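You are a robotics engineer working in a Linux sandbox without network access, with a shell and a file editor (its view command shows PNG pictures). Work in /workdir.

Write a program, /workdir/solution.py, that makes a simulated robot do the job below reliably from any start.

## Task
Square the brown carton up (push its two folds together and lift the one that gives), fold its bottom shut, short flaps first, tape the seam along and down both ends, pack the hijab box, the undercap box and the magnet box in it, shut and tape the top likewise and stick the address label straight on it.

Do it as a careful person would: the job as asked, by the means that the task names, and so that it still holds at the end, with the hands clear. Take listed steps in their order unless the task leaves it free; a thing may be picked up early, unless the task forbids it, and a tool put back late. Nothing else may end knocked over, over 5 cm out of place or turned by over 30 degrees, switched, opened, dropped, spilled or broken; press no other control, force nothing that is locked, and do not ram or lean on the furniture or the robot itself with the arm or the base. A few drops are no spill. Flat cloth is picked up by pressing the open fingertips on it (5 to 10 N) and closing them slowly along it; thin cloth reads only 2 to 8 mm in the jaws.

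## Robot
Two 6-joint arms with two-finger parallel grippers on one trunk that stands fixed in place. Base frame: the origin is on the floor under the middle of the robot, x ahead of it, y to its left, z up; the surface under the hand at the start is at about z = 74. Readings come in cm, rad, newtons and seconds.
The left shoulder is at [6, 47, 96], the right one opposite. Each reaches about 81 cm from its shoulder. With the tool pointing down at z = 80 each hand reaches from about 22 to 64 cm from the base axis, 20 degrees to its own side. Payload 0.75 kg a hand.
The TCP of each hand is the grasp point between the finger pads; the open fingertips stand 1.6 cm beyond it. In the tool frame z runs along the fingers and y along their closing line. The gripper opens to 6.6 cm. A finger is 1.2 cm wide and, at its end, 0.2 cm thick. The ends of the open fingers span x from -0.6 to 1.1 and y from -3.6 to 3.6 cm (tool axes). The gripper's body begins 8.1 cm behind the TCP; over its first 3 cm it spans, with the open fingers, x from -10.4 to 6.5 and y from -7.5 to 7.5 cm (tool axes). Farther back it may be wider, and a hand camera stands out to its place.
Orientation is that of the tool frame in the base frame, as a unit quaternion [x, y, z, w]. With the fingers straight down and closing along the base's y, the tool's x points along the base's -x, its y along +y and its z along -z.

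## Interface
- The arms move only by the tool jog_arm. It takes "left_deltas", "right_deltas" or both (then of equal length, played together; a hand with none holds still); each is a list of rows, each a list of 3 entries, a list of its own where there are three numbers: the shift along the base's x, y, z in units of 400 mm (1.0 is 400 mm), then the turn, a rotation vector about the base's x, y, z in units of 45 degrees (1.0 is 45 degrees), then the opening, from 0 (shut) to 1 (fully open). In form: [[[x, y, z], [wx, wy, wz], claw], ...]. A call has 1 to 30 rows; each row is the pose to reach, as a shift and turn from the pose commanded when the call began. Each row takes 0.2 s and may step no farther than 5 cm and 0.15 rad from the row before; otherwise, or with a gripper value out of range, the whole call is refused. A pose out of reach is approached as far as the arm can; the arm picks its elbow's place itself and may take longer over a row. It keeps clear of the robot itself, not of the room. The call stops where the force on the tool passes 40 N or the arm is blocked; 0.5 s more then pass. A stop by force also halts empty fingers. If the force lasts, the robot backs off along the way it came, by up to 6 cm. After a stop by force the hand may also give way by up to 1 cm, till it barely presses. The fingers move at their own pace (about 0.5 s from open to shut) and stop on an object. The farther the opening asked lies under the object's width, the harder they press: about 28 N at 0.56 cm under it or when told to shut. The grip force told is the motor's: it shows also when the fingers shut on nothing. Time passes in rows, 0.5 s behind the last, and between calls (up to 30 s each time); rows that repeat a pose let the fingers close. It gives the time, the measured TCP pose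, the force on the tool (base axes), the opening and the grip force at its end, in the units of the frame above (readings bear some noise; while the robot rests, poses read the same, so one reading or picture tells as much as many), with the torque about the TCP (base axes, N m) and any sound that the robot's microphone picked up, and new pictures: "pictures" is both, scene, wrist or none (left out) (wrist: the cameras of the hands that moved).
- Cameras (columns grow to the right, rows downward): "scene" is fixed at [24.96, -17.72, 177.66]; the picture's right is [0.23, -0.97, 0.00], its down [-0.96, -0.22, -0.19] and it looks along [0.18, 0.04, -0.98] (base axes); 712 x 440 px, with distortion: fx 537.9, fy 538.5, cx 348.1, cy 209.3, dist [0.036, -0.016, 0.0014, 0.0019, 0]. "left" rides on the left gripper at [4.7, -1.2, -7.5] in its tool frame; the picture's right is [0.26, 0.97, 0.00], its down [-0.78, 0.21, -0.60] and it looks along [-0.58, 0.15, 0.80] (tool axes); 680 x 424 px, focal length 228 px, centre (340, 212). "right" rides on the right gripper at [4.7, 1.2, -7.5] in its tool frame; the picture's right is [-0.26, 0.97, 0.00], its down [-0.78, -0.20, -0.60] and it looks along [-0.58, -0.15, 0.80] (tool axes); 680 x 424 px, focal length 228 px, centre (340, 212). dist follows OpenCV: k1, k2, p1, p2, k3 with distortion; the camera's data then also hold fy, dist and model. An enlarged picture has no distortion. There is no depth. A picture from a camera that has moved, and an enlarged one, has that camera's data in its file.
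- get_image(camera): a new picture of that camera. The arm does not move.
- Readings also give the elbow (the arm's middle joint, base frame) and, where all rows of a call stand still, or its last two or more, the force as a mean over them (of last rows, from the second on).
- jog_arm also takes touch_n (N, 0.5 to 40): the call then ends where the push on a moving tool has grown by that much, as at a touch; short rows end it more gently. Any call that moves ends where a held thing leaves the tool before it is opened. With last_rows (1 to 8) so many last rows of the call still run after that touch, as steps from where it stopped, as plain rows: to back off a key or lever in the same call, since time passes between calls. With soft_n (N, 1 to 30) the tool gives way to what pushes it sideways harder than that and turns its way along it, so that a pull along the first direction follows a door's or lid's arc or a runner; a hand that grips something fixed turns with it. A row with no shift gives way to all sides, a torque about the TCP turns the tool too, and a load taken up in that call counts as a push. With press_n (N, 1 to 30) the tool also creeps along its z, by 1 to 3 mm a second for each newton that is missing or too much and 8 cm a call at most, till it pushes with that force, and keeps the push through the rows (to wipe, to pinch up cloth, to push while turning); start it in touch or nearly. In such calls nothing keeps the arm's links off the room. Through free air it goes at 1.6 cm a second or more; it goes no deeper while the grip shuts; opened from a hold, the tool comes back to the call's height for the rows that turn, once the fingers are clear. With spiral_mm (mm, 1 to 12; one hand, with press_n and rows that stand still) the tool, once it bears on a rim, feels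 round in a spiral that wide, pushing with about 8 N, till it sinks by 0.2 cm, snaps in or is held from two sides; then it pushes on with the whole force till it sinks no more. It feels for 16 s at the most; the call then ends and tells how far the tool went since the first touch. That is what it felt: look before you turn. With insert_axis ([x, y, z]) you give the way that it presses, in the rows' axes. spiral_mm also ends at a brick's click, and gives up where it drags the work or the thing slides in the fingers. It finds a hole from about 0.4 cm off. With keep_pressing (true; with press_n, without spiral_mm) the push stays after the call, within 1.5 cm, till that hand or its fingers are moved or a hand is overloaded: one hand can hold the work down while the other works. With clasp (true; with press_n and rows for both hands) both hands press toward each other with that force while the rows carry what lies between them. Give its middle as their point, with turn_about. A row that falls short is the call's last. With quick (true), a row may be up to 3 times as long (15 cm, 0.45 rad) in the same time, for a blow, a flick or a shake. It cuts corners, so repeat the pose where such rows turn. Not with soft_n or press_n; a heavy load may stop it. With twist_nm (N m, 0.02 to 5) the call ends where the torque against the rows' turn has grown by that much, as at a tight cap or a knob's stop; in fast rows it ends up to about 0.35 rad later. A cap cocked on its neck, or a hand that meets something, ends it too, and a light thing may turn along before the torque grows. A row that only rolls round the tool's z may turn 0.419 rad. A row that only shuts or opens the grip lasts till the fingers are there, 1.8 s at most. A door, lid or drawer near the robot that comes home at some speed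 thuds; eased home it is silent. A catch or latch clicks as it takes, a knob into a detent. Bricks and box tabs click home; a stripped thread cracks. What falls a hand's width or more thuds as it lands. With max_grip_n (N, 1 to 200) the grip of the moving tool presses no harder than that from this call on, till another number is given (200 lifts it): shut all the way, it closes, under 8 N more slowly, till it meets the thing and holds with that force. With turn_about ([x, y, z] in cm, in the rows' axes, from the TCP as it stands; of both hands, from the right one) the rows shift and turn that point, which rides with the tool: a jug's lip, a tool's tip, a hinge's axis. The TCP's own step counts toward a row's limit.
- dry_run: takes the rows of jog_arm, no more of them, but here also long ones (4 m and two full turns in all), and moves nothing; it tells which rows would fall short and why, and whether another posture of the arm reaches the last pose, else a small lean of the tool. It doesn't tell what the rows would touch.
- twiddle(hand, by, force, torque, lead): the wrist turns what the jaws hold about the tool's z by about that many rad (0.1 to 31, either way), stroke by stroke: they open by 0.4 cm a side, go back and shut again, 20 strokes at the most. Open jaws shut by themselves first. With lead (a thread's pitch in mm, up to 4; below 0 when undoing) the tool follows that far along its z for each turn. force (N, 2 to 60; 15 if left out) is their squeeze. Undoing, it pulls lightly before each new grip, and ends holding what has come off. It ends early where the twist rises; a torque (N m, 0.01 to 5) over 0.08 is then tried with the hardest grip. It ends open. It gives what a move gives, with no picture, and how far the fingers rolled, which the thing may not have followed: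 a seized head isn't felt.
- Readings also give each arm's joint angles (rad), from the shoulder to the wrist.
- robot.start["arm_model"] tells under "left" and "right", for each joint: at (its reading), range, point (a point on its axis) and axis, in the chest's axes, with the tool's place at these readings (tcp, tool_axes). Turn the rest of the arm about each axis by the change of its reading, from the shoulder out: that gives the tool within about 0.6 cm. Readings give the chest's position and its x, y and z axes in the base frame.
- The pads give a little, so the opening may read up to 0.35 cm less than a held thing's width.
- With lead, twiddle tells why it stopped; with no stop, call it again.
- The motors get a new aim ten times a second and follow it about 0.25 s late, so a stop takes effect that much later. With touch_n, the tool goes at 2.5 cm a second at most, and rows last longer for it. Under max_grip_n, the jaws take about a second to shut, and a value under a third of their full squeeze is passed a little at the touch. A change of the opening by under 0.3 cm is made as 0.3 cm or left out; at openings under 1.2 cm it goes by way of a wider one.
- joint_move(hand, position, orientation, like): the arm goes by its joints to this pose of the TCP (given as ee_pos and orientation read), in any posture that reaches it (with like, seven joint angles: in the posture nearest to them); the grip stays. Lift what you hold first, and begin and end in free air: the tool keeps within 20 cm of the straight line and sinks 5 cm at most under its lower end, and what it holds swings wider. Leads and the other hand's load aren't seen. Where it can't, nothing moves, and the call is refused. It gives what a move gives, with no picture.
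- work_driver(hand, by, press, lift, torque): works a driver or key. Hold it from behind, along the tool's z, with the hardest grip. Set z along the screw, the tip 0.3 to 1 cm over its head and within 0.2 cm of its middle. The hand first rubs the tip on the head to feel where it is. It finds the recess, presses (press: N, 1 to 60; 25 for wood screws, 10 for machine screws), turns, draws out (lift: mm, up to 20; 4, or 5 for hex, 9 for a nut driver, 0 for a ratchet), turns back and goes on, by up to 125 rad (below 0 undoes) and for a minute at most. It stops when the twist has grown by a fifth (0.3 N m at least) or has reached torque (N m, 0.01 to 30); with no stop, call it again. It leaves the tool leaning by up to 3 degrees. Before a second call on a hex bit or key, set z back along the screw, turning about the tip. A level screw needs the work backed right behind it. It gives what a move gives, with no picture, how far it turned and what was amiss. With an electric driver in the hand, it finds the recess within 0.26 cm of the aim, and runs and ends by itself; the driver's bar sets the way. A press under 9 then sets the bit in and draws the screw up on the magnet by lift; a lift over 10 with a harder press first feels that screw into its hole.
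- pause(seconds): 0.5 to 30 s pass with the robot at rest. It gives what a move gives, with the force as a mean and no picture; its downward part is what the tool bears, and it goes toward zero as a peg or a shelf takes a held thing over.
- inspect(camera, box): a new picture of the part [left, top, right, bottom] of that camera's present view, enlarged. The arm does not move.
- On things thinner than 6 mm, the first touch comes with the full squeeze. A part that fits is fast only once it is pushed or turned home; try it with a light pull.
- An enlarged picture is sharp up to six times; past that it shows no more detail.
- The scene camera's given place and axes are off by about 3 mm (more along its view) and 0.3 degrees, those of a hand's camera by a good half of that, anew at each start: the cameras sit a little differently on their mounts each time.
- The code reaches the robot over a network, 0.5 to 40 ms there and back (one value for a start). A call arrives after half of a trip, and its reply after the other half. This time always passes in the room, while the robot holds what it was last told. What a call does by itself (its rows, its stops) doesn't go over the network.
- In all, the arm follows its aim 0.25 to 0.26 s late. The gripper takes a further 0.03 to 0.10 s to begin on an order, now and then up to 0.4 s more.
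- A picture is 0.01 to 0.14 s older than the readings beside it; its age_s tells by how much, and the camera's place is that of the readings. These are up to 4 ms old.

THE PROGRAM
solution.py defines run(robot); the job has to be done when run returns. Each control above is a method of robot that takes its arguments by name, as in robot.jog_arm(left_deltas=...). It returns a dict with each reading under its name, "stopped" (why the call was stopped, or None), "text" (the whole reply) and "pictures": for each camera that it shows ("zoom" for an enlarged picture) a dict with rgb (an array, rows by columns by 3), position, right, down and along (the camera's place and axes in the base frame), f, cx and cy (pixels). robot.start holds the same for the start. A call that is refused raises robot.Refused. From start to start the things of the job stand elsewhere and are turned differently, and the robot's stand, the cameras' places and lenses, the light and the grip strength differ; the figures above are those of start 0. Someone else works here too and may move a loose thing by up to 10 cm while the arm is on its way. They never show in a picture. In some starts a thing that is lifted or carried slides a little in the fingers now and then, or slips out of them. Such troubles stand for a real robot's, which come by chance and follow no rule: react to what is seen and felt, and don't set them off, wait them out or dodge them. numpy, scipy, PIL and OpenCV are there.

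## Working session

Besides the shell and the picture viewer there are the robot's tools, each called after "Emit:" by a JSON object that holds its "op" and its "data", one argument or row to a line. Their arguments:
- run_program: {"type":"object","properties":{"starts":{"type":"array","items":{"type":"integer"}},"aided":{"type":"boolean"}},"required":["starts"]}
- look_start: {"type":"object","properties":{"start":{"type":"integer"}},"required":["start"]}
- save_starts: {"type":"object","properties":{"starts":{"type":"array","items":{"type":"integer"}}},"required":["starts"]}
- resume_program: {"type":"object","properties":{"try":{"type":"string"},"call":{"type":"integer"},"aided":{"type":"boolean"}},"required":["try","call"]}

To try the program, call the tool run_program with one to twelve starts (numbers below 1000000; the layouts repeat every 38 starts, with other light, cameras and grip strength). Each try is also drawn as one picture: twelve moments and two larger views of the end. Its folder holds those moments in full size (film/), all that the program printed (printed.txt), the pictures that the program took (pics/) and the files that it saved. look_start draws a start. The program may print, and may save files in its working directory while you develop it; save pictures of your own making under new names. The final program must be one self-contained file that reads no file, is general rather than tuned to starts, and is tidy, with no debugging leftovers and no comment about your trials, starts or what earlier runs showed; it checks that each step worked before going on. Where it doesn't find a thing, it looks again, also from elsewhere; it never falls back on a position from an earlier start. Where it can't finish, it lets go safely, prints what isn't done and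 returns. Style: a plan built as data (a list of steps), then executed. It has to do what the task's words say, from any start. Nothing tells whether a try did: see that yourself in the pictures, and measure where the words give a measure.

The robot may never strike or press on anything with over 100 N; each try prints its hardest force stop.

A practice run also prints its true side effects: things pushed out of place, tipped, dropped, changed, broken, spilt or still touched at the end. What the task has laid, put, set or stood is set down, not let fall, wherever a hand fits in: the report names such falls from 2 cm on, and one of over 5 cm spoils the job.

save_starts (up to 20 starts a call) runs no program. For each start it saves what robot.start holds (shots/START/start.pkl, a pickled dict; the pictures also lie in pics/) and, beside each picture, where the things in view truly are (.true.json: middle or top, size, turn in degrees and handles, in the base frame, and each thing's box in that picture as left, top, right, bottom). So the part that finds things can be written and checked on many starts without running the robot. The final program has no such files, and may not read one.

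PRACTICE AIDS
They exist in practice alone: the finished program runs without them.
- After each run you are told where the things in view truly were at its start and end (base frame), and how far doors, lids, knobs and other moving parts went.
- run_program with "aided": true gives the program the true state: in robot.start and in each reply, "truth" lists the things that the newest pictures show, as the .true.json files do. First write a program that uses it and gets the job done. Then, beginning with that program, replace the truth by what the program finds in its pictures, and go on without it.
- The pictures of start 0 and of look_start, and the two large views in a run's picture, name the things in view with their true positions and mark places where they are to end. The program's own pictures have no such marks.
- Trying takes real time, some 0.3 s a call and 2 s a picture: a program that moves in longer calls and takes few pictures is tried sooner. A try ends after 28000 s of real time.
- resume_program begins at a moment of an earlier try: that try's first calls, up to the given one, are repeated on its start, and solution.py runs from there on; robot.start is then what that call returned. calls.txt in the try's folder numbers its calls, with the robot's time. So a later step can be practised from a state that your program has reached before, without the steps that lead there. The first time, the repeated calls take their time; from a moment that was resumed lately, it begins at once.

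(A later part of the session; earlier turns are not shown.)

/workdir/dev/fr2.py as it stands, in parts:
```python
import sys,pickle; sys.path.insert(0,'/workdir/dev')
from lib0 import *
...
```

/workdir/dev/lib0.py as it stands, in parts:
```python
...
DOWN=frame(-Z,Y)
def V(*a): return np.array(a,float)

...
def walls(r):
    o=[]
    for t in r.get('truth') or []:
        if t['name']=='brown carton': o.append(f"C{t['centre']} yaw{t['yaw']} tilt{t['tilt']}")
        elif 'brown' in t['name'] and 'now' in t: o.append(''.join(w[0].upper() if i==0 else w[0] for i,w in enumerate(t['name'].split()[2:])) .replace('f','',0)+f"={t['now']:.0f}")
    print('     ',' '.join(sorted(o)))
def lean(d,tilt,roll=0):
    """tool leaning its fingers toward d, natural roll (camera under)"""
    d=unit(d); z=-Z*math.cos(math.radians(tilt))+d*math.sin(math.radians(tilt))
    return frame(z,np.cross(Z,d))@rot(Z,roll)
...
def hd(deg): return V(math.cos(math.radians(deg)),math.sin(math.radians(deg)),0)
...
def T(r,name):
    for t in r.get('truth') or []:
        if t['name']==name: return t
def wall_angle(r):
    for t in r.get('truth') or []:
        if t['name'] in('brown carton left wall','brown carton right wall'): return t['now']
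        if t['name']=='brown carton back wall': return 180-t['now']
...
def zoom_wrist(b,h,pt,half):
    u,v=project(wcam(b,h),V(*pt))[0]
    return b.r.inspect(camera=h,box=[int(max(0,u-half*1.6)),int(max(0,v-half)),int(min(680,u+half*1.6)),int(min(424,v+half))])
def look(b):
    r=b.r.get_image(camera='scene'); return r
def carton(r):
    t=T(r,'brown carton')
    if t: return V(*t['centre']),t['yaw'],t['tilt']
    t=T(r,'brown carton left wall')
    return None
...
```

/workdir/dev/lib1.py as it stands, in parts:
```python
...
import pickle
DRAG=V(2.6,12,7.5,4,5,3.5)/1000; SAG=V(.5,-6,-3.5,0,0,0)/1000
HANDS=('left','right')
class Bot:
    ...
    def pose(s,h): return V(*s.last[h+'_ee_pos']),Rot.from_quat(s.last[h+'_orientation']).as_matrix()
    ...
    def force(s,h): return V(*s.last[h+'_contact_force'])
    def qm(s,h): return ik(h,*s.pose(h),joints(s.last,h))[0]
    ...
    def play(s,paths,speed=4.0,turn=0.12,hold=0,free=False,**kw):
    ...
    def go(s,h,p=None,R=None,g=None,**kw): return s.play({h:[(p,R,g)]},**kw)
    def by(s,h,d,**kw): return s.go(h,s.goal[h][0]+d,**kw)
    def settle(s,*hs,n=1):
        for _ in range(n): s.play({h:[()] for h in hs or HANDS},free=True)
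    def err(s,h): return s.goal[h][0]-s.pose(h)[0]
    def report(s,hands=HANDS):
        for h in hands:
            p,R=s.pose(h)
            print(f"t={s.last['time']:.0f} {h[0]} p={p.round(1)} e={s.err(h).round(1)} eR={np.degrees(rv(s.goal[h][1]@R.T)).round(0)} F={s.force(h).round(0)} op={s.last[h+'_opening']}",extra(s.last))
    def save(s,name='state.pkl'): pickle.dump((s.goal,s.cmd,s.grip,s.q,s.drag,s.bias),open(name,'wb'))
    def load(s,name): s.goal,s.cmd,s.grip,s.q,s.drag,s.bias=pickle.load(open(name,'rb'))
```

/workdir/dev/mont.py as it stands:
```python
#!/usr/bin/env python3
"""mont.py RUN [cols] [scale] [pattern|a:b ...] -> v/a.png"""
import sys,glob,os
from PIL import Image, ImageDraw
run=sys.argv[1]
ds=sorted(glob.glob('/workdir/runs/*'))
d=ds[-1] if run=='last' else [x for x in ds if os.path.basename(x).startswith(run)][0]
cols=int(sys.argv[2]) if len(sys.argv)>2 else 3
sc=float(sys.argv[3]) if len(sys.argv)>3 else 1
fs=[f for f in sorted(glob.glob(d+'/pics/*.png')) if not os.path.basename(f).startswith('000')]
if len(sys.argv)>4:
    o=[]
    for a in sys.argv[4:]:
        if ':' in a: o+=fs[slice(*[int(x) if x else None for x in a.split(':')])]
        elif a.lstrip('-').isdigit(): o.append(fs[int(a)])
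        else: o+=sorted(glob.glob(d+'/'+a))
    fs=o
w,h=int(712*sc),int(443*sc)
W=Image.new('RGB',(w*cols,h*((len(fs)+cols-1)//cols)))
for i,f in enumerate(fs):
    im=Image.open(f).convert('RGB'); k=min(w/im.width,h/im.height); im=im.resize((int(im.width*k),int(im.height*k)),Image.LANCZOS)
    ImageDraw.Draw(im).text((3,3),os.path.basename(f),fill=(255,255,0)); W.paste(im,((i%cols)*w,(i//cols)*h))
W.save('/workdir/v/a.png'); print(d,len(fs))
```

View /workdir/v/a.png

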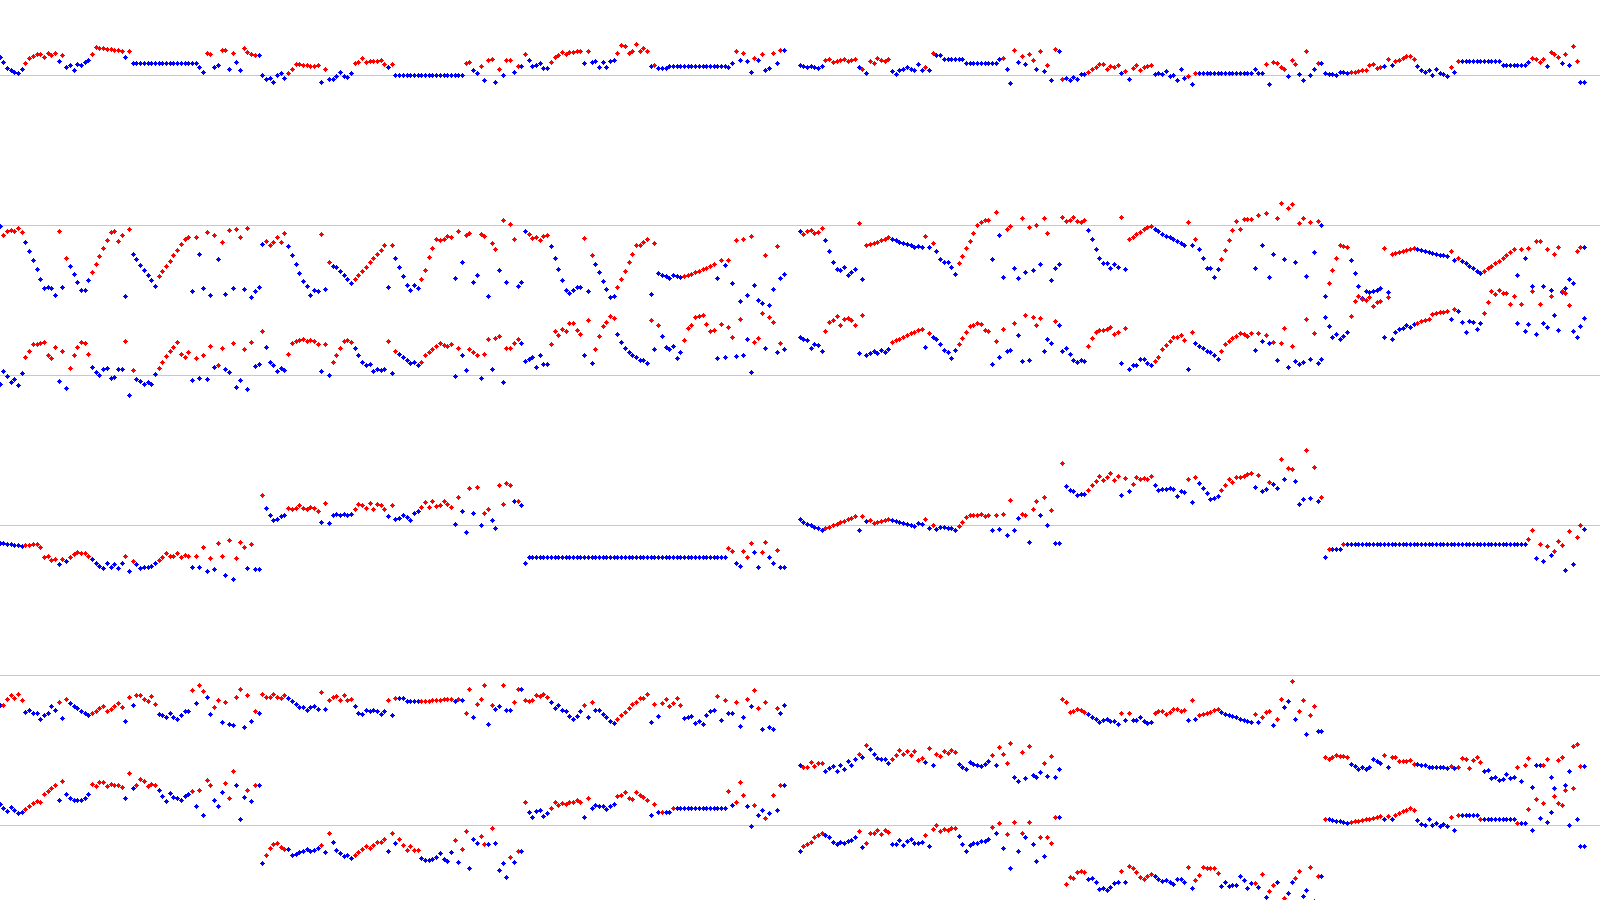

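```bash
cd /workdir; python3 dev/mont.py last 4 0.5 'pics/*zoom.png'
```

```text
/workdir/runs/020_start22 14
```

View /workdir/v/a.png

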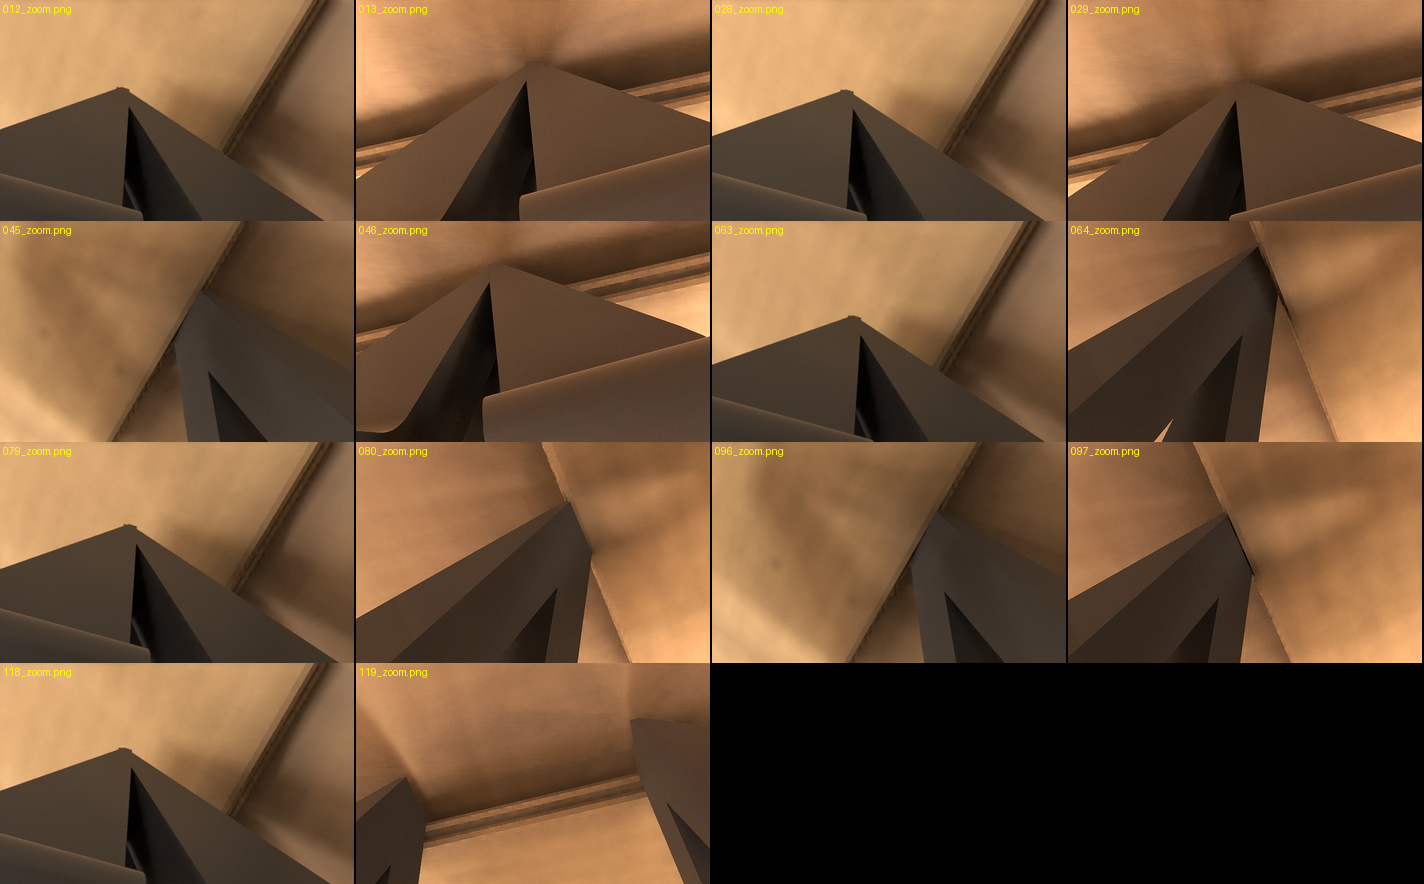

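```bash
cd /workdir; cat > solution.py <<'E'
import sys; sys.path.insert(0,'/workdir/dev')
from lib1 import *
def low(R,g):
    o=[1.6*R[:,2]+s*g*3.3*R[:,1] for s in(1,-1)]
    return 1.6*R[:,2] if abs(R[2,1])<.05 else min(o,key=lambda v:v[2])
def run(robot):
    b=Bot(robot)
    (ll,lr,lg,lh),(rl,rr,rg,rh)=(40,-90,0,-.1),(20,90,.6,.72)
    r=robot.start
    c,yaw,_=carton(r); c[2]=74; u=hd(yaw); n=np.cross(Z,u); A=c-11*u-3.5*n; C=c+26*u-3.5*n
    RL=lean(u,ll,lr); RR=lean(-u,rl,rr); a=A-1.2*u-low(RL,lg); cc=C+2.4*u-low(RR,rg)
    b.play({'left':[(a+7*Z,RL,lg),(a+1.5*Z,RL,lg)],'right':[(cc+7*Z,RR,rg),(cc+1.5*Z,RR,rg)]},free=True)
    b.settle()
    b.play({h:[(b.goal[h][0]-1.9*Z,None,None)] for h in HANDS},speed=.6)
    pL=b.pose('left')[0]; pR=b.pose('right')[0]
    print(f"tz={V(pL[2]-a[2],pR[2]-cc[2])}")
    b.play({'left':[(pL+.2*Z,RL,None)],'right':[(pR+rh*Z,RR,None)]},speed=.7,free=True)
    b.by('left',2.3*u,speed=.7,free=True); b.by('left',(lh-.2)*Z)
    b.by('right',-.6*u,speed=.7,free=True); b.settle('right')
    b.by('right',-2*u,speed=.7)
    def rep(tag):
        r=look(b); t=T(r,'brown carton')
        print(tag,f"a={wall_angle(r)} t{t and t['tilt']} c={t and t['centre']} F{b.force('right').round(0)} e={b.err('right').round(1)} d={np.linalg.norm(b.pose('left')[0]+low(RL,lg)-b.pose('right')[0]-low(RR,rg)):.2f}"); return r
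    rep('push'); C0=b.pose('right')[0]; B=C0-15*u-.52*Z
    arc=lambda th,pre: B+(15-pre)*(u*math.cos(math.radians(th))+Z*math.sin(math.radians(th)))
    b.go('right',arc(14,1.5),speed=.6); rep('lift')
    b.go('right',arc(14,0)-4*u,speed=.6); rep('ramp')
    b.go('right',arc(26,1.0),speed=.8); rep(26)
    for th in(45,65,85):
        b.play({'right':[(arc(t,.8),) for t in range(th-15,th+1,5)]},speed=1.5); rep(th)
    b.play({'left':[(b.goal['left'][0]-2*u+1*Z,),(b.goal['left'][0]-12*u+14*Z,)]}); rep('L away')
    for top in(105,120,135,150):
        b.play({'right':[(arc(t,.6),) for t in range(90,top+1,5)]},speed=1.5); rep(top)
        b.play({'right':[(arc(t,.3),) for t in range(top,89,-5)]},speed=1.5); rep('back')
        if top>=135:
            b.by('right',1.5*Z+1*u); rep('free'); b.save(f's{top}.pkl'); b.by('right',-1.5*Z-1*u)
E
```

```text
(no output)
```

Emit:
{"op": "run_program", "data": {
  "starts": [22],
  "aided": true
}}

```text
start 22: the program ran to its end; ended at 44 s after 46 calls; force stops 0; side effects: none; picture: runs/021_start22/film.png
truly, at the start (base frame, cm): brown carton middle [38.6, -7.2, 74.2], turned -85.0 degrees; hijab box middle [48.9, 30.0, 75.9], turned -92.0 degrees; brown carton inside top [34.2, -7.5, 81.8], turned -85.0 degrees; undercap box middle [47.6, 11.6, 75.7], turned 17.0 degrees; magnet box middle [34.1, 22.8, 75.3], turned -104.0 degrees; address label middle [60.0, 24.3, 81.5], turned -60.0 degrees; rung bracket middle [38.3, 40.5, 76.1], turned -90.0 degrees; brown carton left bottom flap middle [29.9, -4.4, 74.8], turned to 0.0 degrees (shut 90.0, open 0.0); brown carton front bottom flap middle [29.8, -7.9, 74.2], turned to 0.0 degrees (shut 90.0, open 0.0); rung bracket middle [44.1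, 40.5, 76.1], turned -86.0 degrees; brown carton left wall middle [38.4, -3.7, 74.8], turned to 2.0 degrees (shut 90.0, open 0.0); rung bracket middle [32.5, 40.5, 76.1], turned -94.0 degrees; rung bracket middle [49.9, 40.5, 76.1], turned -94.0 degrees; brown carton back bottom flap middle [31.0, -22.8, 75.1], turned to 0.0 degrees (shut 90.0, open 0.0); brown carton back wall middle [39.9, -22.1, 75.1], turned to 178.0 degrees (shut 90.0, open 0.0); rung middle [46.5, 45.7, 75.9], turned 0.0 degrees
truly, at the end (base frame, cm): brown carton middle [40.9, -7.0, 74.2], turned -85.0 degrees; hijab box middle [48.9, 30.0, 75.9], turned -92.0 degrees; brown carton inside top [36.4, -7.4, 81.8], turned -85.0 degrees; undercap box middle [47.6, 11.6, 75.7], turned 17.0 degrees; magnet box middle [34.1, 22.8, 75.3], turned -104.0 degrees; address label middle [60.0, 24.3, 81.5], turned -60.0 degrees; brown carton back bottom flap middle [33.3, -22.5, 76.9], turned to -0.0 degrees (shut 90.0, open 0.0); brown carton back wall middle [42.2, -21.7, 76.9], turned to 170.9 degrees (shut 90.0, open 0.0); brown carton front bottom flap middle [32.0, -7.8, 74.2], turned to 0.0 degrees (shut 90.0, open 0.0); brown carton back top flap middle [51.0, -20.9, 76.9], turned to -0.0 degrees (shut 90.0, open 0.0); brown carton left bottom flap middle [32.1, -4.2, 75.8], turned to 0.0 degrees (shut 90.0, open 0.0); brown carton left wall middle [40.5, -3.4, 75.8], turned to 9.1 degrees (shut 90.0, open 0.0); brown carton front top flap middle [49.7, -6.2, 74.2], turned to 0.0 degrees (shut 90.0, open 0.0); brown carton left top flap middle [49.0, -2.6, 75.8], turned to 0.0 degrees (shut 90.0, open 0.0); rung bracket middle [38.3, 40.5, 76.1], turned -90.0 degrees; rung bracket middle [32.5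, 40.5, 76.1], turned -94.0 degrees
truly, parts that move: brown carton left bottom flap turns from 90 (shut) to 0 (open) degrees: 0 at the start, 0 to 0 on the way, 0 at the end; brown carton front bottom flap turns from 90 (shut) to 0 (open) degrees: 0 at the start, 0 to 0.1 on the way, 0 at the end; brown carton left wall turns from 90 (shut) to 0 (open) degrees: 2 at the start, 2 to 14.7 on the way, 9.1 at the end; brown carton back bottom flap turns from 90 (shut) to 0 (open) degrees: 0 at the start, 0 to 0 on the way, -0 at the end; brown carton back wall turns from 90 (shut) to 0 (open) degrees: 178 at the start, 165.3 to 178 on the way, 170.9 at the end; brown carton left top flap turns from 90 (shut) to 0 (open) degrees: 0 at the start, 0 to 0 on the way, 0 at the end; brown carton back top flap turns from 90 (shut) to 0 (open) degrees: 0 at the start, 0 to 0 on the way, -0 at the end; brown carton front top flap turns from 90 (shut) to 0 (open) degrees: 0 at the start, 0 to 0 on the way, 0 at the end
tz=[-0.22 -0.1 ]
push a=2.0 t0 c=[38.9, -8.0, 74.2] F[-7. -7.  6.] e=[-0.6  0.9  0. ] d=36.53
lift a=2.0 t4 c=[39.0, -8.0, 74.8] F[ -0. -10.  -9.] e=[-0.7  1.6  0.3] d=36.48
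ramp a=2.1 t4 c=[39.4, -7.7, 74.9] F[ -2. -21.  -2.] e=[-1.7  3.7  0.4] d=36.29
26 a=2.1 t8 c=[39.3, -7.7, 75.7] F[10. -4. -7.] e=[-0.8  1.5  0.1] d=36.39
45 a=2.1 t14 c=[39.5, -7.4, 76.9] F[  0. -17.  -4.] e=[-1.7  3.   0.2] d=36.36
   STOP stopped in row 4 (right hand): the arm was blocked (hand on something outside); the commanded pose is now the measured one
65 a=2.1 t19 c=[40.1, -6.8, 77.8] F[3. 0. 2.] e=[0. 0. 0.] d=36.63
   STOP stopped in row 8 (right hand): the arm was blocked (hand on something outside); the commanded pose is now the measured one
85 a=11.5 t0 c=[40.9, -7.0, 74.2] F[10.  3. -1.] e=[0. 0. 0.] d=36.19
L away a=9.099999999999994 t0 c=[40.9, -7.0, 74.2] F[ 7.  3. -4.] e=[0.1 0.  0.1] d=45.31
105 a=9.099999999999994 t0 c=[40.9, -7.0, 74.2] F[-8. -8. -1.] e=[ 0.1  0.1 -0.1] d=31.11
back a=9.099999999999994 t0 c=[40.9, -7.0, 74.2] F[10.  9. -2.] e=[ 0.1 -0.1 -0.4] d=34.66
120 a=9.1 t0 c=[40.9, -7.0, 74.2] F[-6. -9.  1.] e=[ 0.1 -0.  -0.1] d=27.65
back a=9.099999999999994 t0 c=[40.9, -7.0, 74.2] F[ 9.  9. -2.] e=[-0.   0.1 -0.3] d=34.92
135 a=9.1 t0 c=[40.9, -7.0, 74.2] F[ -6. -10.   0.] e=[ 0.   0.2 -0.2] d=25.16
back a=9.099999999999994 t0 c=[40.9, -7.0, 74.2] F[10.  9. -3.] e=[ 0.1 -0.1 -0.2] d=34.74
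free a=9.099999999999994 t0 c=[40.9, -7.0, 74.2] F[ 8.  8. -3.] e=[ 0.2 -0.1 -0.2] d=35.73
150 a=9.1 t0 c=[40.9, -7.0, 74.2] F[ -6. -10.   2.] e=[ 0.2  0.1 -0.1] d=23.60
back a=9.099999999999994 t0 c=[40.9, -7.0, 74.2] F[10.  8. -2.] e=[ 0.1 -0.  -0.4] d=34.80
free a=9.099999999999994 t0 c=[40.9, -7.0, 74.2] F[ 6.  5. -4.] e=[ 0.1  0.  -0.3] d=35.91
```

```bash
cd /workdir; cat > solution.py <<'E'
import sys; sys.path.insert(0,'/workdir/dev')
from lib1 import *
def low(R,g):
    o=[1.6*R[:,2]+s*g*3.3*R[:,1] for s in(1,-1)]
    return 1.6*R[:,2] if abs(R[2,1])<.05 else min(o,key=lambda v:v[2])
def cart(r):
    t=T(r,'brown carton')
    if t: c=V(*t['centre']); c[2]=74; return c,t['yaw']
    t=T(r,'brown carton back wall'); a=t['axis']; yaw=math.degrees(math.atan2(a[1],a[0]))%180; yaw=(yaw-90) if yaw<90 else yaw-270
    c=V(*t['pivot'])-26*hd(yaw); c[2]=74; return c,yaw
def drag(b,to,yaw2):
    b.play({'left':[(V(30,30,100),DOWN)],'right':[(V(28,-50,100),DOWN,1)]})
    c,yaw=cart(look(b)); m=c+7.5*hd(yaw); m2=to+7.5*hd(yaw2)
    R=lean(hd(yaw+180),0); R2=lean(hd(yaw2+180),0)
    b.play({'right':[(m+9*Z,R,1),(m+5*Z,R,1)]},free=True); b.go('right',m+2.2*Z,speed=.8)
    b.go('right',m2+2.2*Z,R2,speed=1,turn=.05); F=b.force('right'); b.by('right',8*Z)
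    b.go('right',V(28,-50,100),DOWN); r=look(b); c2,y2=cart(r)
    return r,f"drag {(to-c)[:2]} {yaw2-yaw} -> err {(to-c2)[:2]} {yaw2-y2}"
def run(robot):
    b=Bot(robot); log=open('log.txt','w')
    for L in [(28,-90,.6,0),(28,-90,.6,.2),(28,-90,.6,.4),(40,-90,0,.15)]:
      line=f"{L}"
      for rh in(.5,.7,.85,1.0):
        (ll,lr,lg,lh),(rl,rr,rg)=L,(20,90,.6)
        r,o=drag(b,V(41,-11,74),-90); print(o,wall_angle(r),file=log)
        c,yaw=cart(r); u=hd(yaw); n=np.cross(Z,u); A=c-11*u-2*n; C=c+26*u-2*n
        RL=lean(u,ll,lr); RR=lean(-u,rl,rr); a=A-1.2*u-low(RL,lg); cc=C+1.6*u-low(RR,rg)
        b.play({'left':[(a+7*Z,RL,lg),(a+1.5*Z,RL,lg)],'right':[(cc+7*Z,RR,rg),(cc+1.5*Z,RR,rg)]},free=True)
        b.settle()
        b.play({h:[(b.goal[h][0]-2.1*Z,None,None)] for h in HANDS},speed=.6)
        pL=b.pose('left')[0]; pR=b.pose('right')[0]
        b.play({'left':[(pL+max(lh,.2)*Z,RL,None)],'right':[(pR+rh*Z,RR,None)]},speed=.7,free=True)
        b.by('left',1.7*u,speed=.7,free=True); b.by('left',(lh-max(lh,.2))*Z)
        b.by('right',-.4*u,speed=.7,free=True); b.settle('right')
        b.by('right',-1.2*u,speed=.7)
        zl,zr=b.pose('left')[0][2]-pL[2],b.pose('right')[0][2]-pR[2]
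        zoom_wrist(b,'left',A+.5*u+.4*Z,35); zoom_wrist(b,'right',C+.5*u+.8*Z,35)
        b.by('right',-1*u,speed=.7)
        b.by('right',3*Z-.3*u,speed=.6); res='no'
        for k in range(7):
            r=look(b); e=-b.err('right')@u
            if (wall_angle(r) or 0)>4: res='POP'; break
            if e<.5: res='slip'; break
            if e>4.2 or k==6: break
            b.by('right',-.7*u,speed=.6)
        line+=f" | {zl:.2f},{zr:.2f} {res} e{e:.1f} F{b.force('right')@u:.0f}"
        b.play({'left':[(pL+1.5*u+.3*Z,None,None),(pL-1*u+8*Z,None,None)],'right':[(pR+1*u+1*Z,None,None),(pR+1*u+8*Z,None,None)]},speed=1.5)
      print(line)
E
```

```text
(no output)
```

Emit:
{"op": "run_program", "data": {
  "starts": [22],
  "aided": true
}}

```text
start 22: the program ran to its end; ended at 507 s after 486 calls; force stops 0; side effects: none; picture: runs/022_start22/film.png
truly, at the start (base frame, cm): brown carton middle [38.6, -7.2, 74.2], turned -85.0 degrees; hijab box middle [48.9, 30.0, 75.9], turned -92.0 degrees; brown carton inside top [34.2, -7.5, 81.8], turned -85.0 degrees; undercap box middle [47.6, 11.6, 75.7], turned 17.0 degrees; magnet box middle [34.1, 22.8, 75.3], turned -104.0 degrees; address label middle [60.0, 24.3, 81.5], turned -60.0 degrees; rung bracket middle [38.3, 40.5, 76.1], turned -90.0 degrees; brown carton left bottom flap middle [29.9, -4.4, 74.8], turned to 0.0 degrees (shut 90.0, open 0.0); brown carton front bottom flap middle [29.8, -7.9, 74.2], turned to 0.0 degrees (shut 90.0, open 0.0); rung bracket middle [44.1, 40.5, 76.1], turned -86.0 degrees; brown carton left wall middle [38.4, -3.7, 74.8], turned to 2.0 degrees (shut 90.0, open 0.0); rung bracket middle [32.5, 40.5, 76.1], turned -94.0 degrees;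 rung bracket middle [49.9, 40.5, 76.1], turned -94.0 degrees; brown carton back bottom flap middle [31.0, -22.8, 75.1], turned to 0.0 degrees (shut 90.0, open 0.0); brown carton back wall middle [39.9, -22.1, 75.1], turned to 178.0 degrees (shut 90.0, open 0.0); rung middle [46.5, 45.7, 75.9], turned 0.0 degrees
truly, at the end (base frame, cm): brown carton middle [41.6, -9.9, 74.2], turned -93.0 degrees; hijab box middle [48.9, 30.0, 75.9], turned -92.0 degrees; brown carton inside top [37.2, -9.7, 81.8], turned -93.0 degrees; undercap box middle [49.1, 10.8, 75.7], turned 21.0 degrees; magnet box middle [34.1, 22.8, 75.3], turned -104.0 degrees; address label middle [60.0, 24.3, 81.5], turned -60.0 degrees; brown carton right wall middle [40.7, -28.4, 74.4], turned to 2.0 degrees (shut 90.0, open 0.0); brown carton left wall middle [41.8, -6.4, 74.8], turned to 2.0 degrees (shut 90.0, open 0.0); brown carton right bottom flap middle [32.2, -27.9, 74.4], turned to -0.0 degrees (shut 90.0, open 0.0); brown carton left bottom flap middle [33.3, -6.0, 74.8], turned to 0.1 degrees (shut 90.0, open 0.0); brown carton back wall middle [40.9, -24.8, 75.1], turned to 178.0 degrees (shut 90.0, open 0.0); brown carton right top flap middle [49.2, -28.8, 74.4], turned to 0.0 degrees (shut 90.0, open 0.0); brown carton back bottom flap middle [32.0, -24.4, 75.1], turned to 0.4 degrees (shut 90.0, open 0.0); brown carton left top flap middle [50.3, -6.8, 74.8], turned to 0.1 degrees (shut 90.0, open 0.0); brown carton front bottom flap middle [32.7, -9.4, 74.2], turned to 0.1 degrees (shut 90.0, open 0.0); brown carton back top flap middle [49.8, -25.3, 75.1], turned to 0.4 degrees (shut 90.0, open 0.0)
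truly, parts that move: brown carton left bottom flap turns from 90 (shut) to 0 (open) degrees: 0 at the start, 0 to 0.1 on the way, 0.1 at the end; brown carton front bottom flap turns from 90 (shut) to 0 (open) degrees: 0 at the start, 0 to 0.1 on the way, 0.1 at the end; brown carton left wall turns from 90 (shut) to 0 (open) degrees: 2 at the start, 2 to 12.4 on the way, 2 at the end; brown carton back bottom flap turns from 90 (shut) to 0 (open) degrees: 0 at the start, 0 to 0.4 on the way, 0.4 at the end; brown carton back wall turns from 90 (shut) to 0 (open) degrees: 178 at the start, 167.6 to 178 on the way, 178 at the end; brown carton back top flap turns from 90 (shut) to 0 (open) degrees: 0 at the start, 0 to 0.4 on the way, 0.4 at the end; brown carton front top flap turns from 90 (shut) to 0 (open) degrees: 0 at the start, 0 to 0.1 on the way, 0.1 at the end; brown carton left top flap turns from 90 (shut) to 0 (open) degrees: 0 at the start, 0 to 0.1 on the way, 0.1 at the end
(28, -90, 0.6, 0) | 0.54,0.67 no e4.5 F24 | 0.03,0.86 POP e3.0 F22 | 0.14,1.01 POP e2.0 F11 | 0.08,1.07 POP e2.1 F10
(28, -90, 0.6, 0.2) | 0.47,0.56 no e4.4 F27 | 0.16,0.75 POP e3.4 F22 | 0.40,0.93 slip e0.2 F0 | 0.15,1.16 POP e2.5 F14
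(28, -90, 0.6, 0.4) | 0.58,0.63 no e3.9 F23 | 0.66,0.88 no e3.3 F20 | 0.59,0.83 no e4.1 F24 | 0.62,0.99 no e4.1 F25
(40, -90, 0, 0.15) | 0.27,0.19 slip e0.3 F1 | 0.11,0.50 slip e0.0 F-0 | 0.37,0.70 no e2.5 F18 | 0.15,0.76 no e3.8 F25
```

```bash
cd /workdir; head -8 $(ls -d runs/*|tail -1)/log.txt
```

```text
drag [ 2.4 -3.8] -5.0 -> err [ 0.1 -0.9] -1.0 2.0
drag [-0.2 -0.9] 0.0 -> err [-0.2 -0.6] 1.0 2.0
drag [-0.4 -0.2] -1.0 -> err [-0.7 -0.4] 0.0 2.0
drag [-0.9 -0.1] -2.0 -> err [-0.5 -0.1] 0.0 2.0
drag [-0.6  0.3] 0.0 -> err [-0.8  0.1] 0.0 2.0
drag [-1.1  0.1] -1.0 -> err [-0.8  0.1] 0.0 2.0
drag [-0.9  0.6] -2.0 -> err [-1.   0.4] -1.0 2.0
drag [-1.  -0.4] -1.0 -> err [-0.6 -0.1] 0.0 2.0
```

```bash
cd /workdir; python3 - <<'E'
s=open('dev/lib1.py').read()
s=s.replace("DRAG=V(2.6,12,7.5,4,5,3.5)/1000","DRAG=V(2.2,10,6,3.5,4,3)/1000")
s=s.replace("""        for _ in range(n): s.play({h:[()] for h in hs or HANDS},free=True)""","""        for _ in range(n): s.play({h:[()] for h in hs or HANDS},free=True)
    def exact(s,h,axis=None,tol=.1,n=6):
        for _ in range(n):
            e=s.err(h)
            if (np.linalg.norm(e) if axis is None else abs(e@axis))<tol: return True
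            eq=s.q[h]-s.qm(h); flip=(eq*s.drag[h]<0)&(np.abs(eq)>.002)
            s.drag[h]=np.where(flip,np.sign(eq)*.8,s.drag[h]); s.bias[h]=s.bias[h]+np.where(flip,0,eq)
            s.play({h:[()]})
        return False""")
s+='''
def low(R,g):
    o=[1.6*R[:,2]+s*g*3.3*R[:,1] for s in(1,-1)]
    return 1.6*R[:,2] if abs(R[2,1])<.05 else min(o,key=lambda v:v[2])
def cart(r):
    t=T(r,'brown carton')
    if t: c=V(*t['centre']); c[2]=74; return c,t['yaw']
    t=T(r,'brown carton back wall'); a=t['axis']; yaw=math.degrees(math.atan2(a[1],a[0]))%180; yaw=(yaw-90) if yaw<90 else yaw-270
    c=V(*t['pivot'])-26*hd(yaw); c[2]=74; return c,yaw
def drag(b,to,yaw2):
    b.play({'left':[(V(30,30,100),DOWN)],'right':[(V(28,-50,100),DOWN,1)]})
    c,yaw=cart(look(b)); m=c+7.5*hd(yaw); m2=to+7.5*hd(yaw2)
    R=lean(hd(yaw+180),0); R2=lean(hd(yaw2+180),0)
    b.play({'right':[(m+9*Z,R,1),(m+5*Z,R,1)]},free=True); b.go('right',m+2.2*Z,speed=.8)
    b.go('right',m2+2.2*Z,R2,speed=1,turn=.05); F=b.force('right'); b.by('right',8*Z)
    b.go('right',V(28,-50,100),DOWN); return look(b)
'''
open('dev/lib1.py','w').write(s)
E
cat > solution.py <<'E'
import sys; sys.path.insert(0,'/workdir/dev')
from lib1 import *
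def run(robot):
    b=Bot(robot)
    r=drag(b,V(42,-13,74),-90)
    c,yaw=cart(r); u=hd(yaw); n=np.cross(Z,u); A=c-11*u-1*n; C=c+26*u-1*n
    RL=lean(u,28,-90); RR=lean(-u,20,90); a=A-.8*u-low(RL,.6); cc=C+1.2*u-low(RR,.6)
    b.play({'left':[(a+7*Z,RL,.6),(a+1.5*Z,RL,.6)],'right':[(cc+7*Z,RR,.6),(cc+1.5*Z,RR,.6)]},free=True)
    b.settle()
    b.play({h:[(b.goal[h][0]-2.1*Z,None,None)] for h in HANDS},speed=.6)
    pL=b.pose('left')[0]; pR=b.pose('right')[0]
    b.play({'left':[(pL-.3*Z,)],'right':[(pR+1.0*Z,)]},speed=.7)
    for k in range(3): b.by('right',-.7*u); b.exact('right',Z); print('z',b.err('right'))
    b.by('right',-1.8*u,speed=.7)
    def rep(tag):
        r=look(b); t=T(r,'brown carton')
        print(tag,f"a={wall_angle(r)} t{t and t['tilt']} c={t and t['centre']} F{b.force('right').round(0)} e={b.err('right').round(1)}"); return r
    rep('push'); C0=b.pose('right')[0]; B=C0-15*u-.52*Z
    arc=lambda th,pre: B+(15-pre)*(u*math.cos(math.radians(th))+Z*math.sin(math.radians(th)))
    b.go('right',arc(14,1.8),speed=.6); rep('lift')
    b.go('right',arc(14,0)-3.5*u,speed=.6); rep('ramp')
    b.go('right',arc(16,1.2),speed=.8); rep(16)
    t=b.goal['left'][0]+low(RL,.6)
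    b.play({'left':[(t-low(RL,g),None,g) for g in(.5,.4,.3,.2,.1,0,0)]}); rep('shut')
    RL2=lean(u,40,-90); b.go('left',t-low(RL2,0),RL2,turn=.05)
    for th in(30,45,65,85):
        b.play({'right':[(arc(t,.8),) for t in range(th-10,th+1,5)]},speed=1.5); rep(th)
    b.play({'left':[(b.goal['left'][0]-2*u+1*Z,),(b.goal['left'][0]-14*u+14*Z,)]}); rep('L away')
    for top in(105,120,135,150):
        b.play({'right':[(arc(t,.6),) for t in range(90,top+1,5)]},speed=1.5); rep(top)
        b.play({'right':[(arc(t,.3),) for t in range(top,89,-5)]},speed=1.5); rep('back')
        if top>=120:
            b.by('right',1.5*Z+1*u); rep('free'); b.save(f's{top}.pkl'); b.by('right',-1.5*Z-1*u)
E
```

```text
(no output)
```

Emit:
{"op": "run_program", "data": {
  "starts": [22],
  "aided": true
}}

```text
start 22: the program ran to its end; ended at 62 s after 63 calls; force stops 0; side effects: none; picture: runs/023_start22/film.png
truly, at the start (base frame, cm): brown carton middle [38.6, -7.2, 74.2], turned -85.0 degrees; hijab box middle [48.9, 30.0, 75.9], turned -92.0 degrees; brown carton inside top [34.2, -7.5, 81.8], turned -85.0 degrees; undercap box middle [47.6, 11.6, 75.7], turned 17.0 degrees; magnet box middle [34.1, 22.8, 75.3], turned -104.0 degrees; address label middle [60.0, 24.3, 81.5], turned -60.0 degrees; rung bracket middle [38.3, 40.5, 76.1], turned -90.0 degrees; brown carton left bottom flap middle [29.9, -4.4, 74.8], turned to 0.0 degrees (shut 90.0, open 0.0); brown carton front bottom flap middle [29.8, -7.9, 74.2], turned to 0.0 degrees (shut 90.0, open 0.0); rung bracket middle [44.1, 40.5, 76.1], turned -86.0 degrees; brown carton left wall middle [38.4, -3.7, 74.8], turned to 2.0 degrees (shut 90.0, open 0.0); rung bracket middle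 [32.5, 40.5, 76.1], turned -94.0 degrees; rung bracket middle [49.9, 40.5, 76.1], turned -94.0 degrees; brown carton back bottom flap middle [31.0, -22.8, 75.1], turned to 0.0 degrees (shut 90.0, open 0.0); brown carton back wall middle [39.9, -22.1, 75.1], turned to 178.0 degrees (shut 90.0, open 0.0); rung middle [46.5, 45.7, 75.9], turned 0.0 degrees
truly, at the end (base frame, cm): brown carton middle [43.8, -13.9, 74.2], turned -89.0 degrees; hijab box middle [48.9, 30.0, 75.9], turned -92.0 degrees; brown carton inside top [39.4, -14.0, 81.8], turned -89.0 degrees; undercap box middle [47.6, 14.9, 75.7], turned 14.0 degrees; magnet box middle [34.1, 22.8, 75.3], turned -104.0 degrees; address label middle [60.0, 24.3, 81.5], turned -60.0 degrees; brown carton left wall middle [43.8, -10.4, 74.8], turned to 2.0 degrees (shut 90.0, open 0.0); brown carton front bottom flap middle [34.9, -14.0, 74.2], turned to -0.0 degrees (shut 90.0, open 0.0); brown carton back wall middle [44.0, -28.9, 75.1], turned to 178.0 degrees (shut 90.0, open 0.0); brown carton left bottom flap middle [35.3, -10.5, 74.8], turned to 0.0 degrees (shut 90.0, open 0.0); brown carton back bottom flap middle [35.1, -29.0, 75.1], turned to 0.1 degrees (shut 90.0, open 0.0); brown carton front top flap middle [52.7, -13.8, 74.2], turned to 0.4 degrees (shut 90.0, open 0.0); brown carton left top flap middle [52.3, -10.3, 74.8], turned to -0.0 degrees (shut 90.0, open 0.0); brown carton back top flap middle [52.9, -28.8, 75.1], turned to -0.0 degrees (shut 90.0, open 0.0); label feeder middle [62.2, 25.6, 77.7], turned -60.0 degrees; rung bracket middle [44.1, 40.5, 76.1], turned -86.0 degrees
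truly, parts that move: brown carton left bottom flap turns from 90 (shut) to 0 (open) degrees: 0 at the start, 0 to 0 on the way, 0 at the end; brown carton front bottom flap turns from 90 (shut) to 0 (open) degrees: 0 at the start, 0 to 0 on the way, -0 at the end; brown carton left wall turns from 90 (shut) to 0 (open) degrees: 2 at the start, 2 to 2 on the way, 2 at the end; brown carton back bottom flap turns from 90 (shut) to 0 (open) degrees: 0 at the start, 0 to 0.1 on the way, 0.1 at the end; brown carton back wall turns from 90 (shut) to 0 (open) degrees: 178 at the start, 178 to 178 on the way, 178 at the end; brown carton back top flap turns from 90 (shut) to 0 (open) degrees: 0 at the start, 0 to 0 on the way, -0 at the end; brown carton front top flap turns from 90 (shut) to 0 (open) degrees: 0 at the start, 0 to 0.4 on the way, 0.4 at the end; brown carton left top flap turns from 90 (shut) to 0 (open) degrees: 0 at the start, 0 to 0 on the way, -0 at the end
z [-0.12  0.09 -0.03]
z [-0.02 -0.09  0.01]
z [0.13 0.04 0.01]
push a=2.0 t2 c=[42.8, -11.2, 74.5] F[-8. -2.  5.] e=[ 0.1 -0.1  0. ]
lift a=2.0 t2 c=[42.8, -11.2, 74.5] F[-1.  0. -8.] e=[0.2 0.1 0.1]
ramp a=2.0 t2 c=[42.8, -11.2, 74.5] F[-4. -1. -5.] e=[ 0.1 -0.  -0. ]
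16 a=2.0 t2 c=[42.8, -11.2, 74.5] F[10.  3. -7.] e=[0.1 0.  0.2]
shut a=2.0 t0 c=[43.0, -11.8, 74.2] F[ 9.  2. -7.] e=[0.1 0.  0.2]
30 a=2.0 t0 c=[43.8, -13.9, 74.2] F[ 0. -1. -8.] e=[0.2 0.1 0.2]
45 a=2.0 t0 c=[43.8, -13.9, 74.2] F[ 0. -1. -7.] e=[0.1 0.  0.2]
65 a=2.0 t0 c=[43.8, -13.9, 74.2] F[-4. -2. -2.] e=[-0.2 -0.   0. ]
85 a=2.0 t0 c=[43.8, -13.9, 74.2] F[-10.  -6.  -1.] e=[0.  0.1 0.1]
L away a=2.0 t0 c=[43.8, -13.9, 74.2] F[-10.  -5.  -1.] e=[-0.   0.   0.1]
105 a=2.0 t0 c=[43.8, -13.9, 74.2] F[-10.  -8.   0.] e=[0.2 0.2 0.3]
back a=2.0 t0 c=[43.8, -13.9, 74.2] F[13.  9. -3.] e=[-0.  -0.   0.5]
120 a=2.0 t0 c=[43.8, -13.9, 74.2] F[-10.  -8.   0.] e=[-0.   0.   0.5]
back a=2.0 t0 c=[43.8, -13.9, 74.2] F[12.  8. -2.] e=[-0.1 -0.1  0.5]
free a=2.0 t0 c=[43.8, -13.9, 74.2] F[12.  8. -3.] e=[-0.2 -0.   0.5]
135 a=2.0 t0 c=[43.8, -13.9, 74.2] F[-7. -8.  3.] e=[-0.1 -0.   0.4]
back a=2.0 t0 c=[43.8, -13.9, 74.2] F[11.  8. -3.] e=[-0.3 -0.1  0.4]
free a=2.0 t0 c=[43.8, -13.9, 74.2] F[ 8.  6. -4.] e=[-0.2  0.   0.5]
150 a=2.0 t0 c=[43.8, -13.9, 74.2] F[-10.  -9.   3.] e=[-0.   0.2  0.5]
back a=2.0 t0 c=[43.8, -13.9, 74.2] F[11.  8. -2.] e=[-0.1 -0.1  0.4]
free a=2.0 t0 c=[43.8, -13.9, 74.2] F[12.  8. -2.] e=[-0.1 -0.2  0.3]
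```

```bash
cd /workdir; cat > dev/x_open.py <<'E'
from lib1 import *
def square(b,tops=(105,120,135,150)):
  r=drag(b,V(42,-13,74),-90)
  def rep(tag):
      r=look(b); t=T(r,'brown carton')
      print(tag,f"a={wall_angle(r)} t{t and t['tilt']} c={t and t['centre']} F{b.force('right').round(0)} e={b.err('right').round(1)}"); return r
  for lh,rh in[(.18,1.03),(.25,.95),(.12,1.1),(.2,1.0)]:
    c,yaw=cart(r); u=hd(yaw); n=np.cross(Z,u); A=c-11*u-1*n; C=c+26*u-1*n
    RL=lean(u,28,-90); RR=lean(-u,20,90); a=A-.8*u-low(RL,.6); cc=C+1.2*u-low(RR,.6)
    b.play({'left':[(a+7*Z,RL,.6),(a+1.5*Z,RL,.6)],'right':[(cc+7*Z,RR,.6),(cc+1.5*Z,RR,.6)]},free=True)
    b.settle()
    b.play({h:[(b.goal[h][0]-2.1*Z,None,None)] for h in HANDS},speed=.6)
    pL=b.pose('left')[0]; pR=b.pose('right')[0]
    b.play({'left':[(pL+lh*Z,)],'right':[(pR+rh*Z,)]},speed=.7); b.exact('left',Z,.06)
    for k in range(3): b.by('right',-.6*u); b.exact('right',Z,.06)
    print('z',b.err('left'),b.err('right'))
    b.by('right',-2.2*u,speed=.7)
    rep('push'); C0=b.pose('right')[0]; B=C0-15*u-.52*Z
    arc=lambda th,pre: B+(15-pre)*(u*math.cos(math.radians(th))+Z*math.sin(math.radians(th)))
    b.go('right',arc(14,1.8),speed=.6); rep('lift')
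    b.go('right',arc(14,0)-4*u,speed=.6); r=rep('ramp')
    if wall_angle(r)>5: break
    b.play({'left':[(pL+.5*Z,),(pL-1*u+8*Z,)],'right':[(pR+1*Z,),(pR+1*u+8*Z,)]},speed=1.5); r=look(b)
  b.go('right',arc(16,1.2),speed=.8); rep(16)
  t=b.goal['left'][0]+low(RL,.6)
  b.play({'left':[(t-low(RL,g),None,g) for g in(.5,.4,.3,.2,.1,0,0)]}); rep('shut')
  RL2=lean(u,40,-90); b.go('left',t-low(RL2,0),RL2,turn=.05)
  for th in(30,45,65,85):
      b.play({'right':[(arc(t,.9),) for t in range(th-10,th+1,5)]},speed=1.5); rep(th)
  b.play({'left':[(b.goal['left'][0]-2*u+1*Z,),(b.goal['left'][0]-14*u+14*Z,)]}); rep('L away')
  for top in tops:
      b.play({'right':[(arc(t,.6),) for t in range(90,top+1,5)]},speed=1.5); rep(top)
      b.play({'right':[(arc(t,.3),) for t in range(top,89,-5)]},speed=1.5); rep('back')
      if top>=120:
          b.by('right',1.5*Z+1*u); rep('free'); b.save(f's{top}.pkl'); b.by('right',-1.5*Z-1*u)
E
cat > solution.py <<'E'
import sys; sys.path.insert(0,'/workdir/dev')
from x_open import *
def run(robot):
    square(Bot(robot))
E
```

```text
(no output)
```

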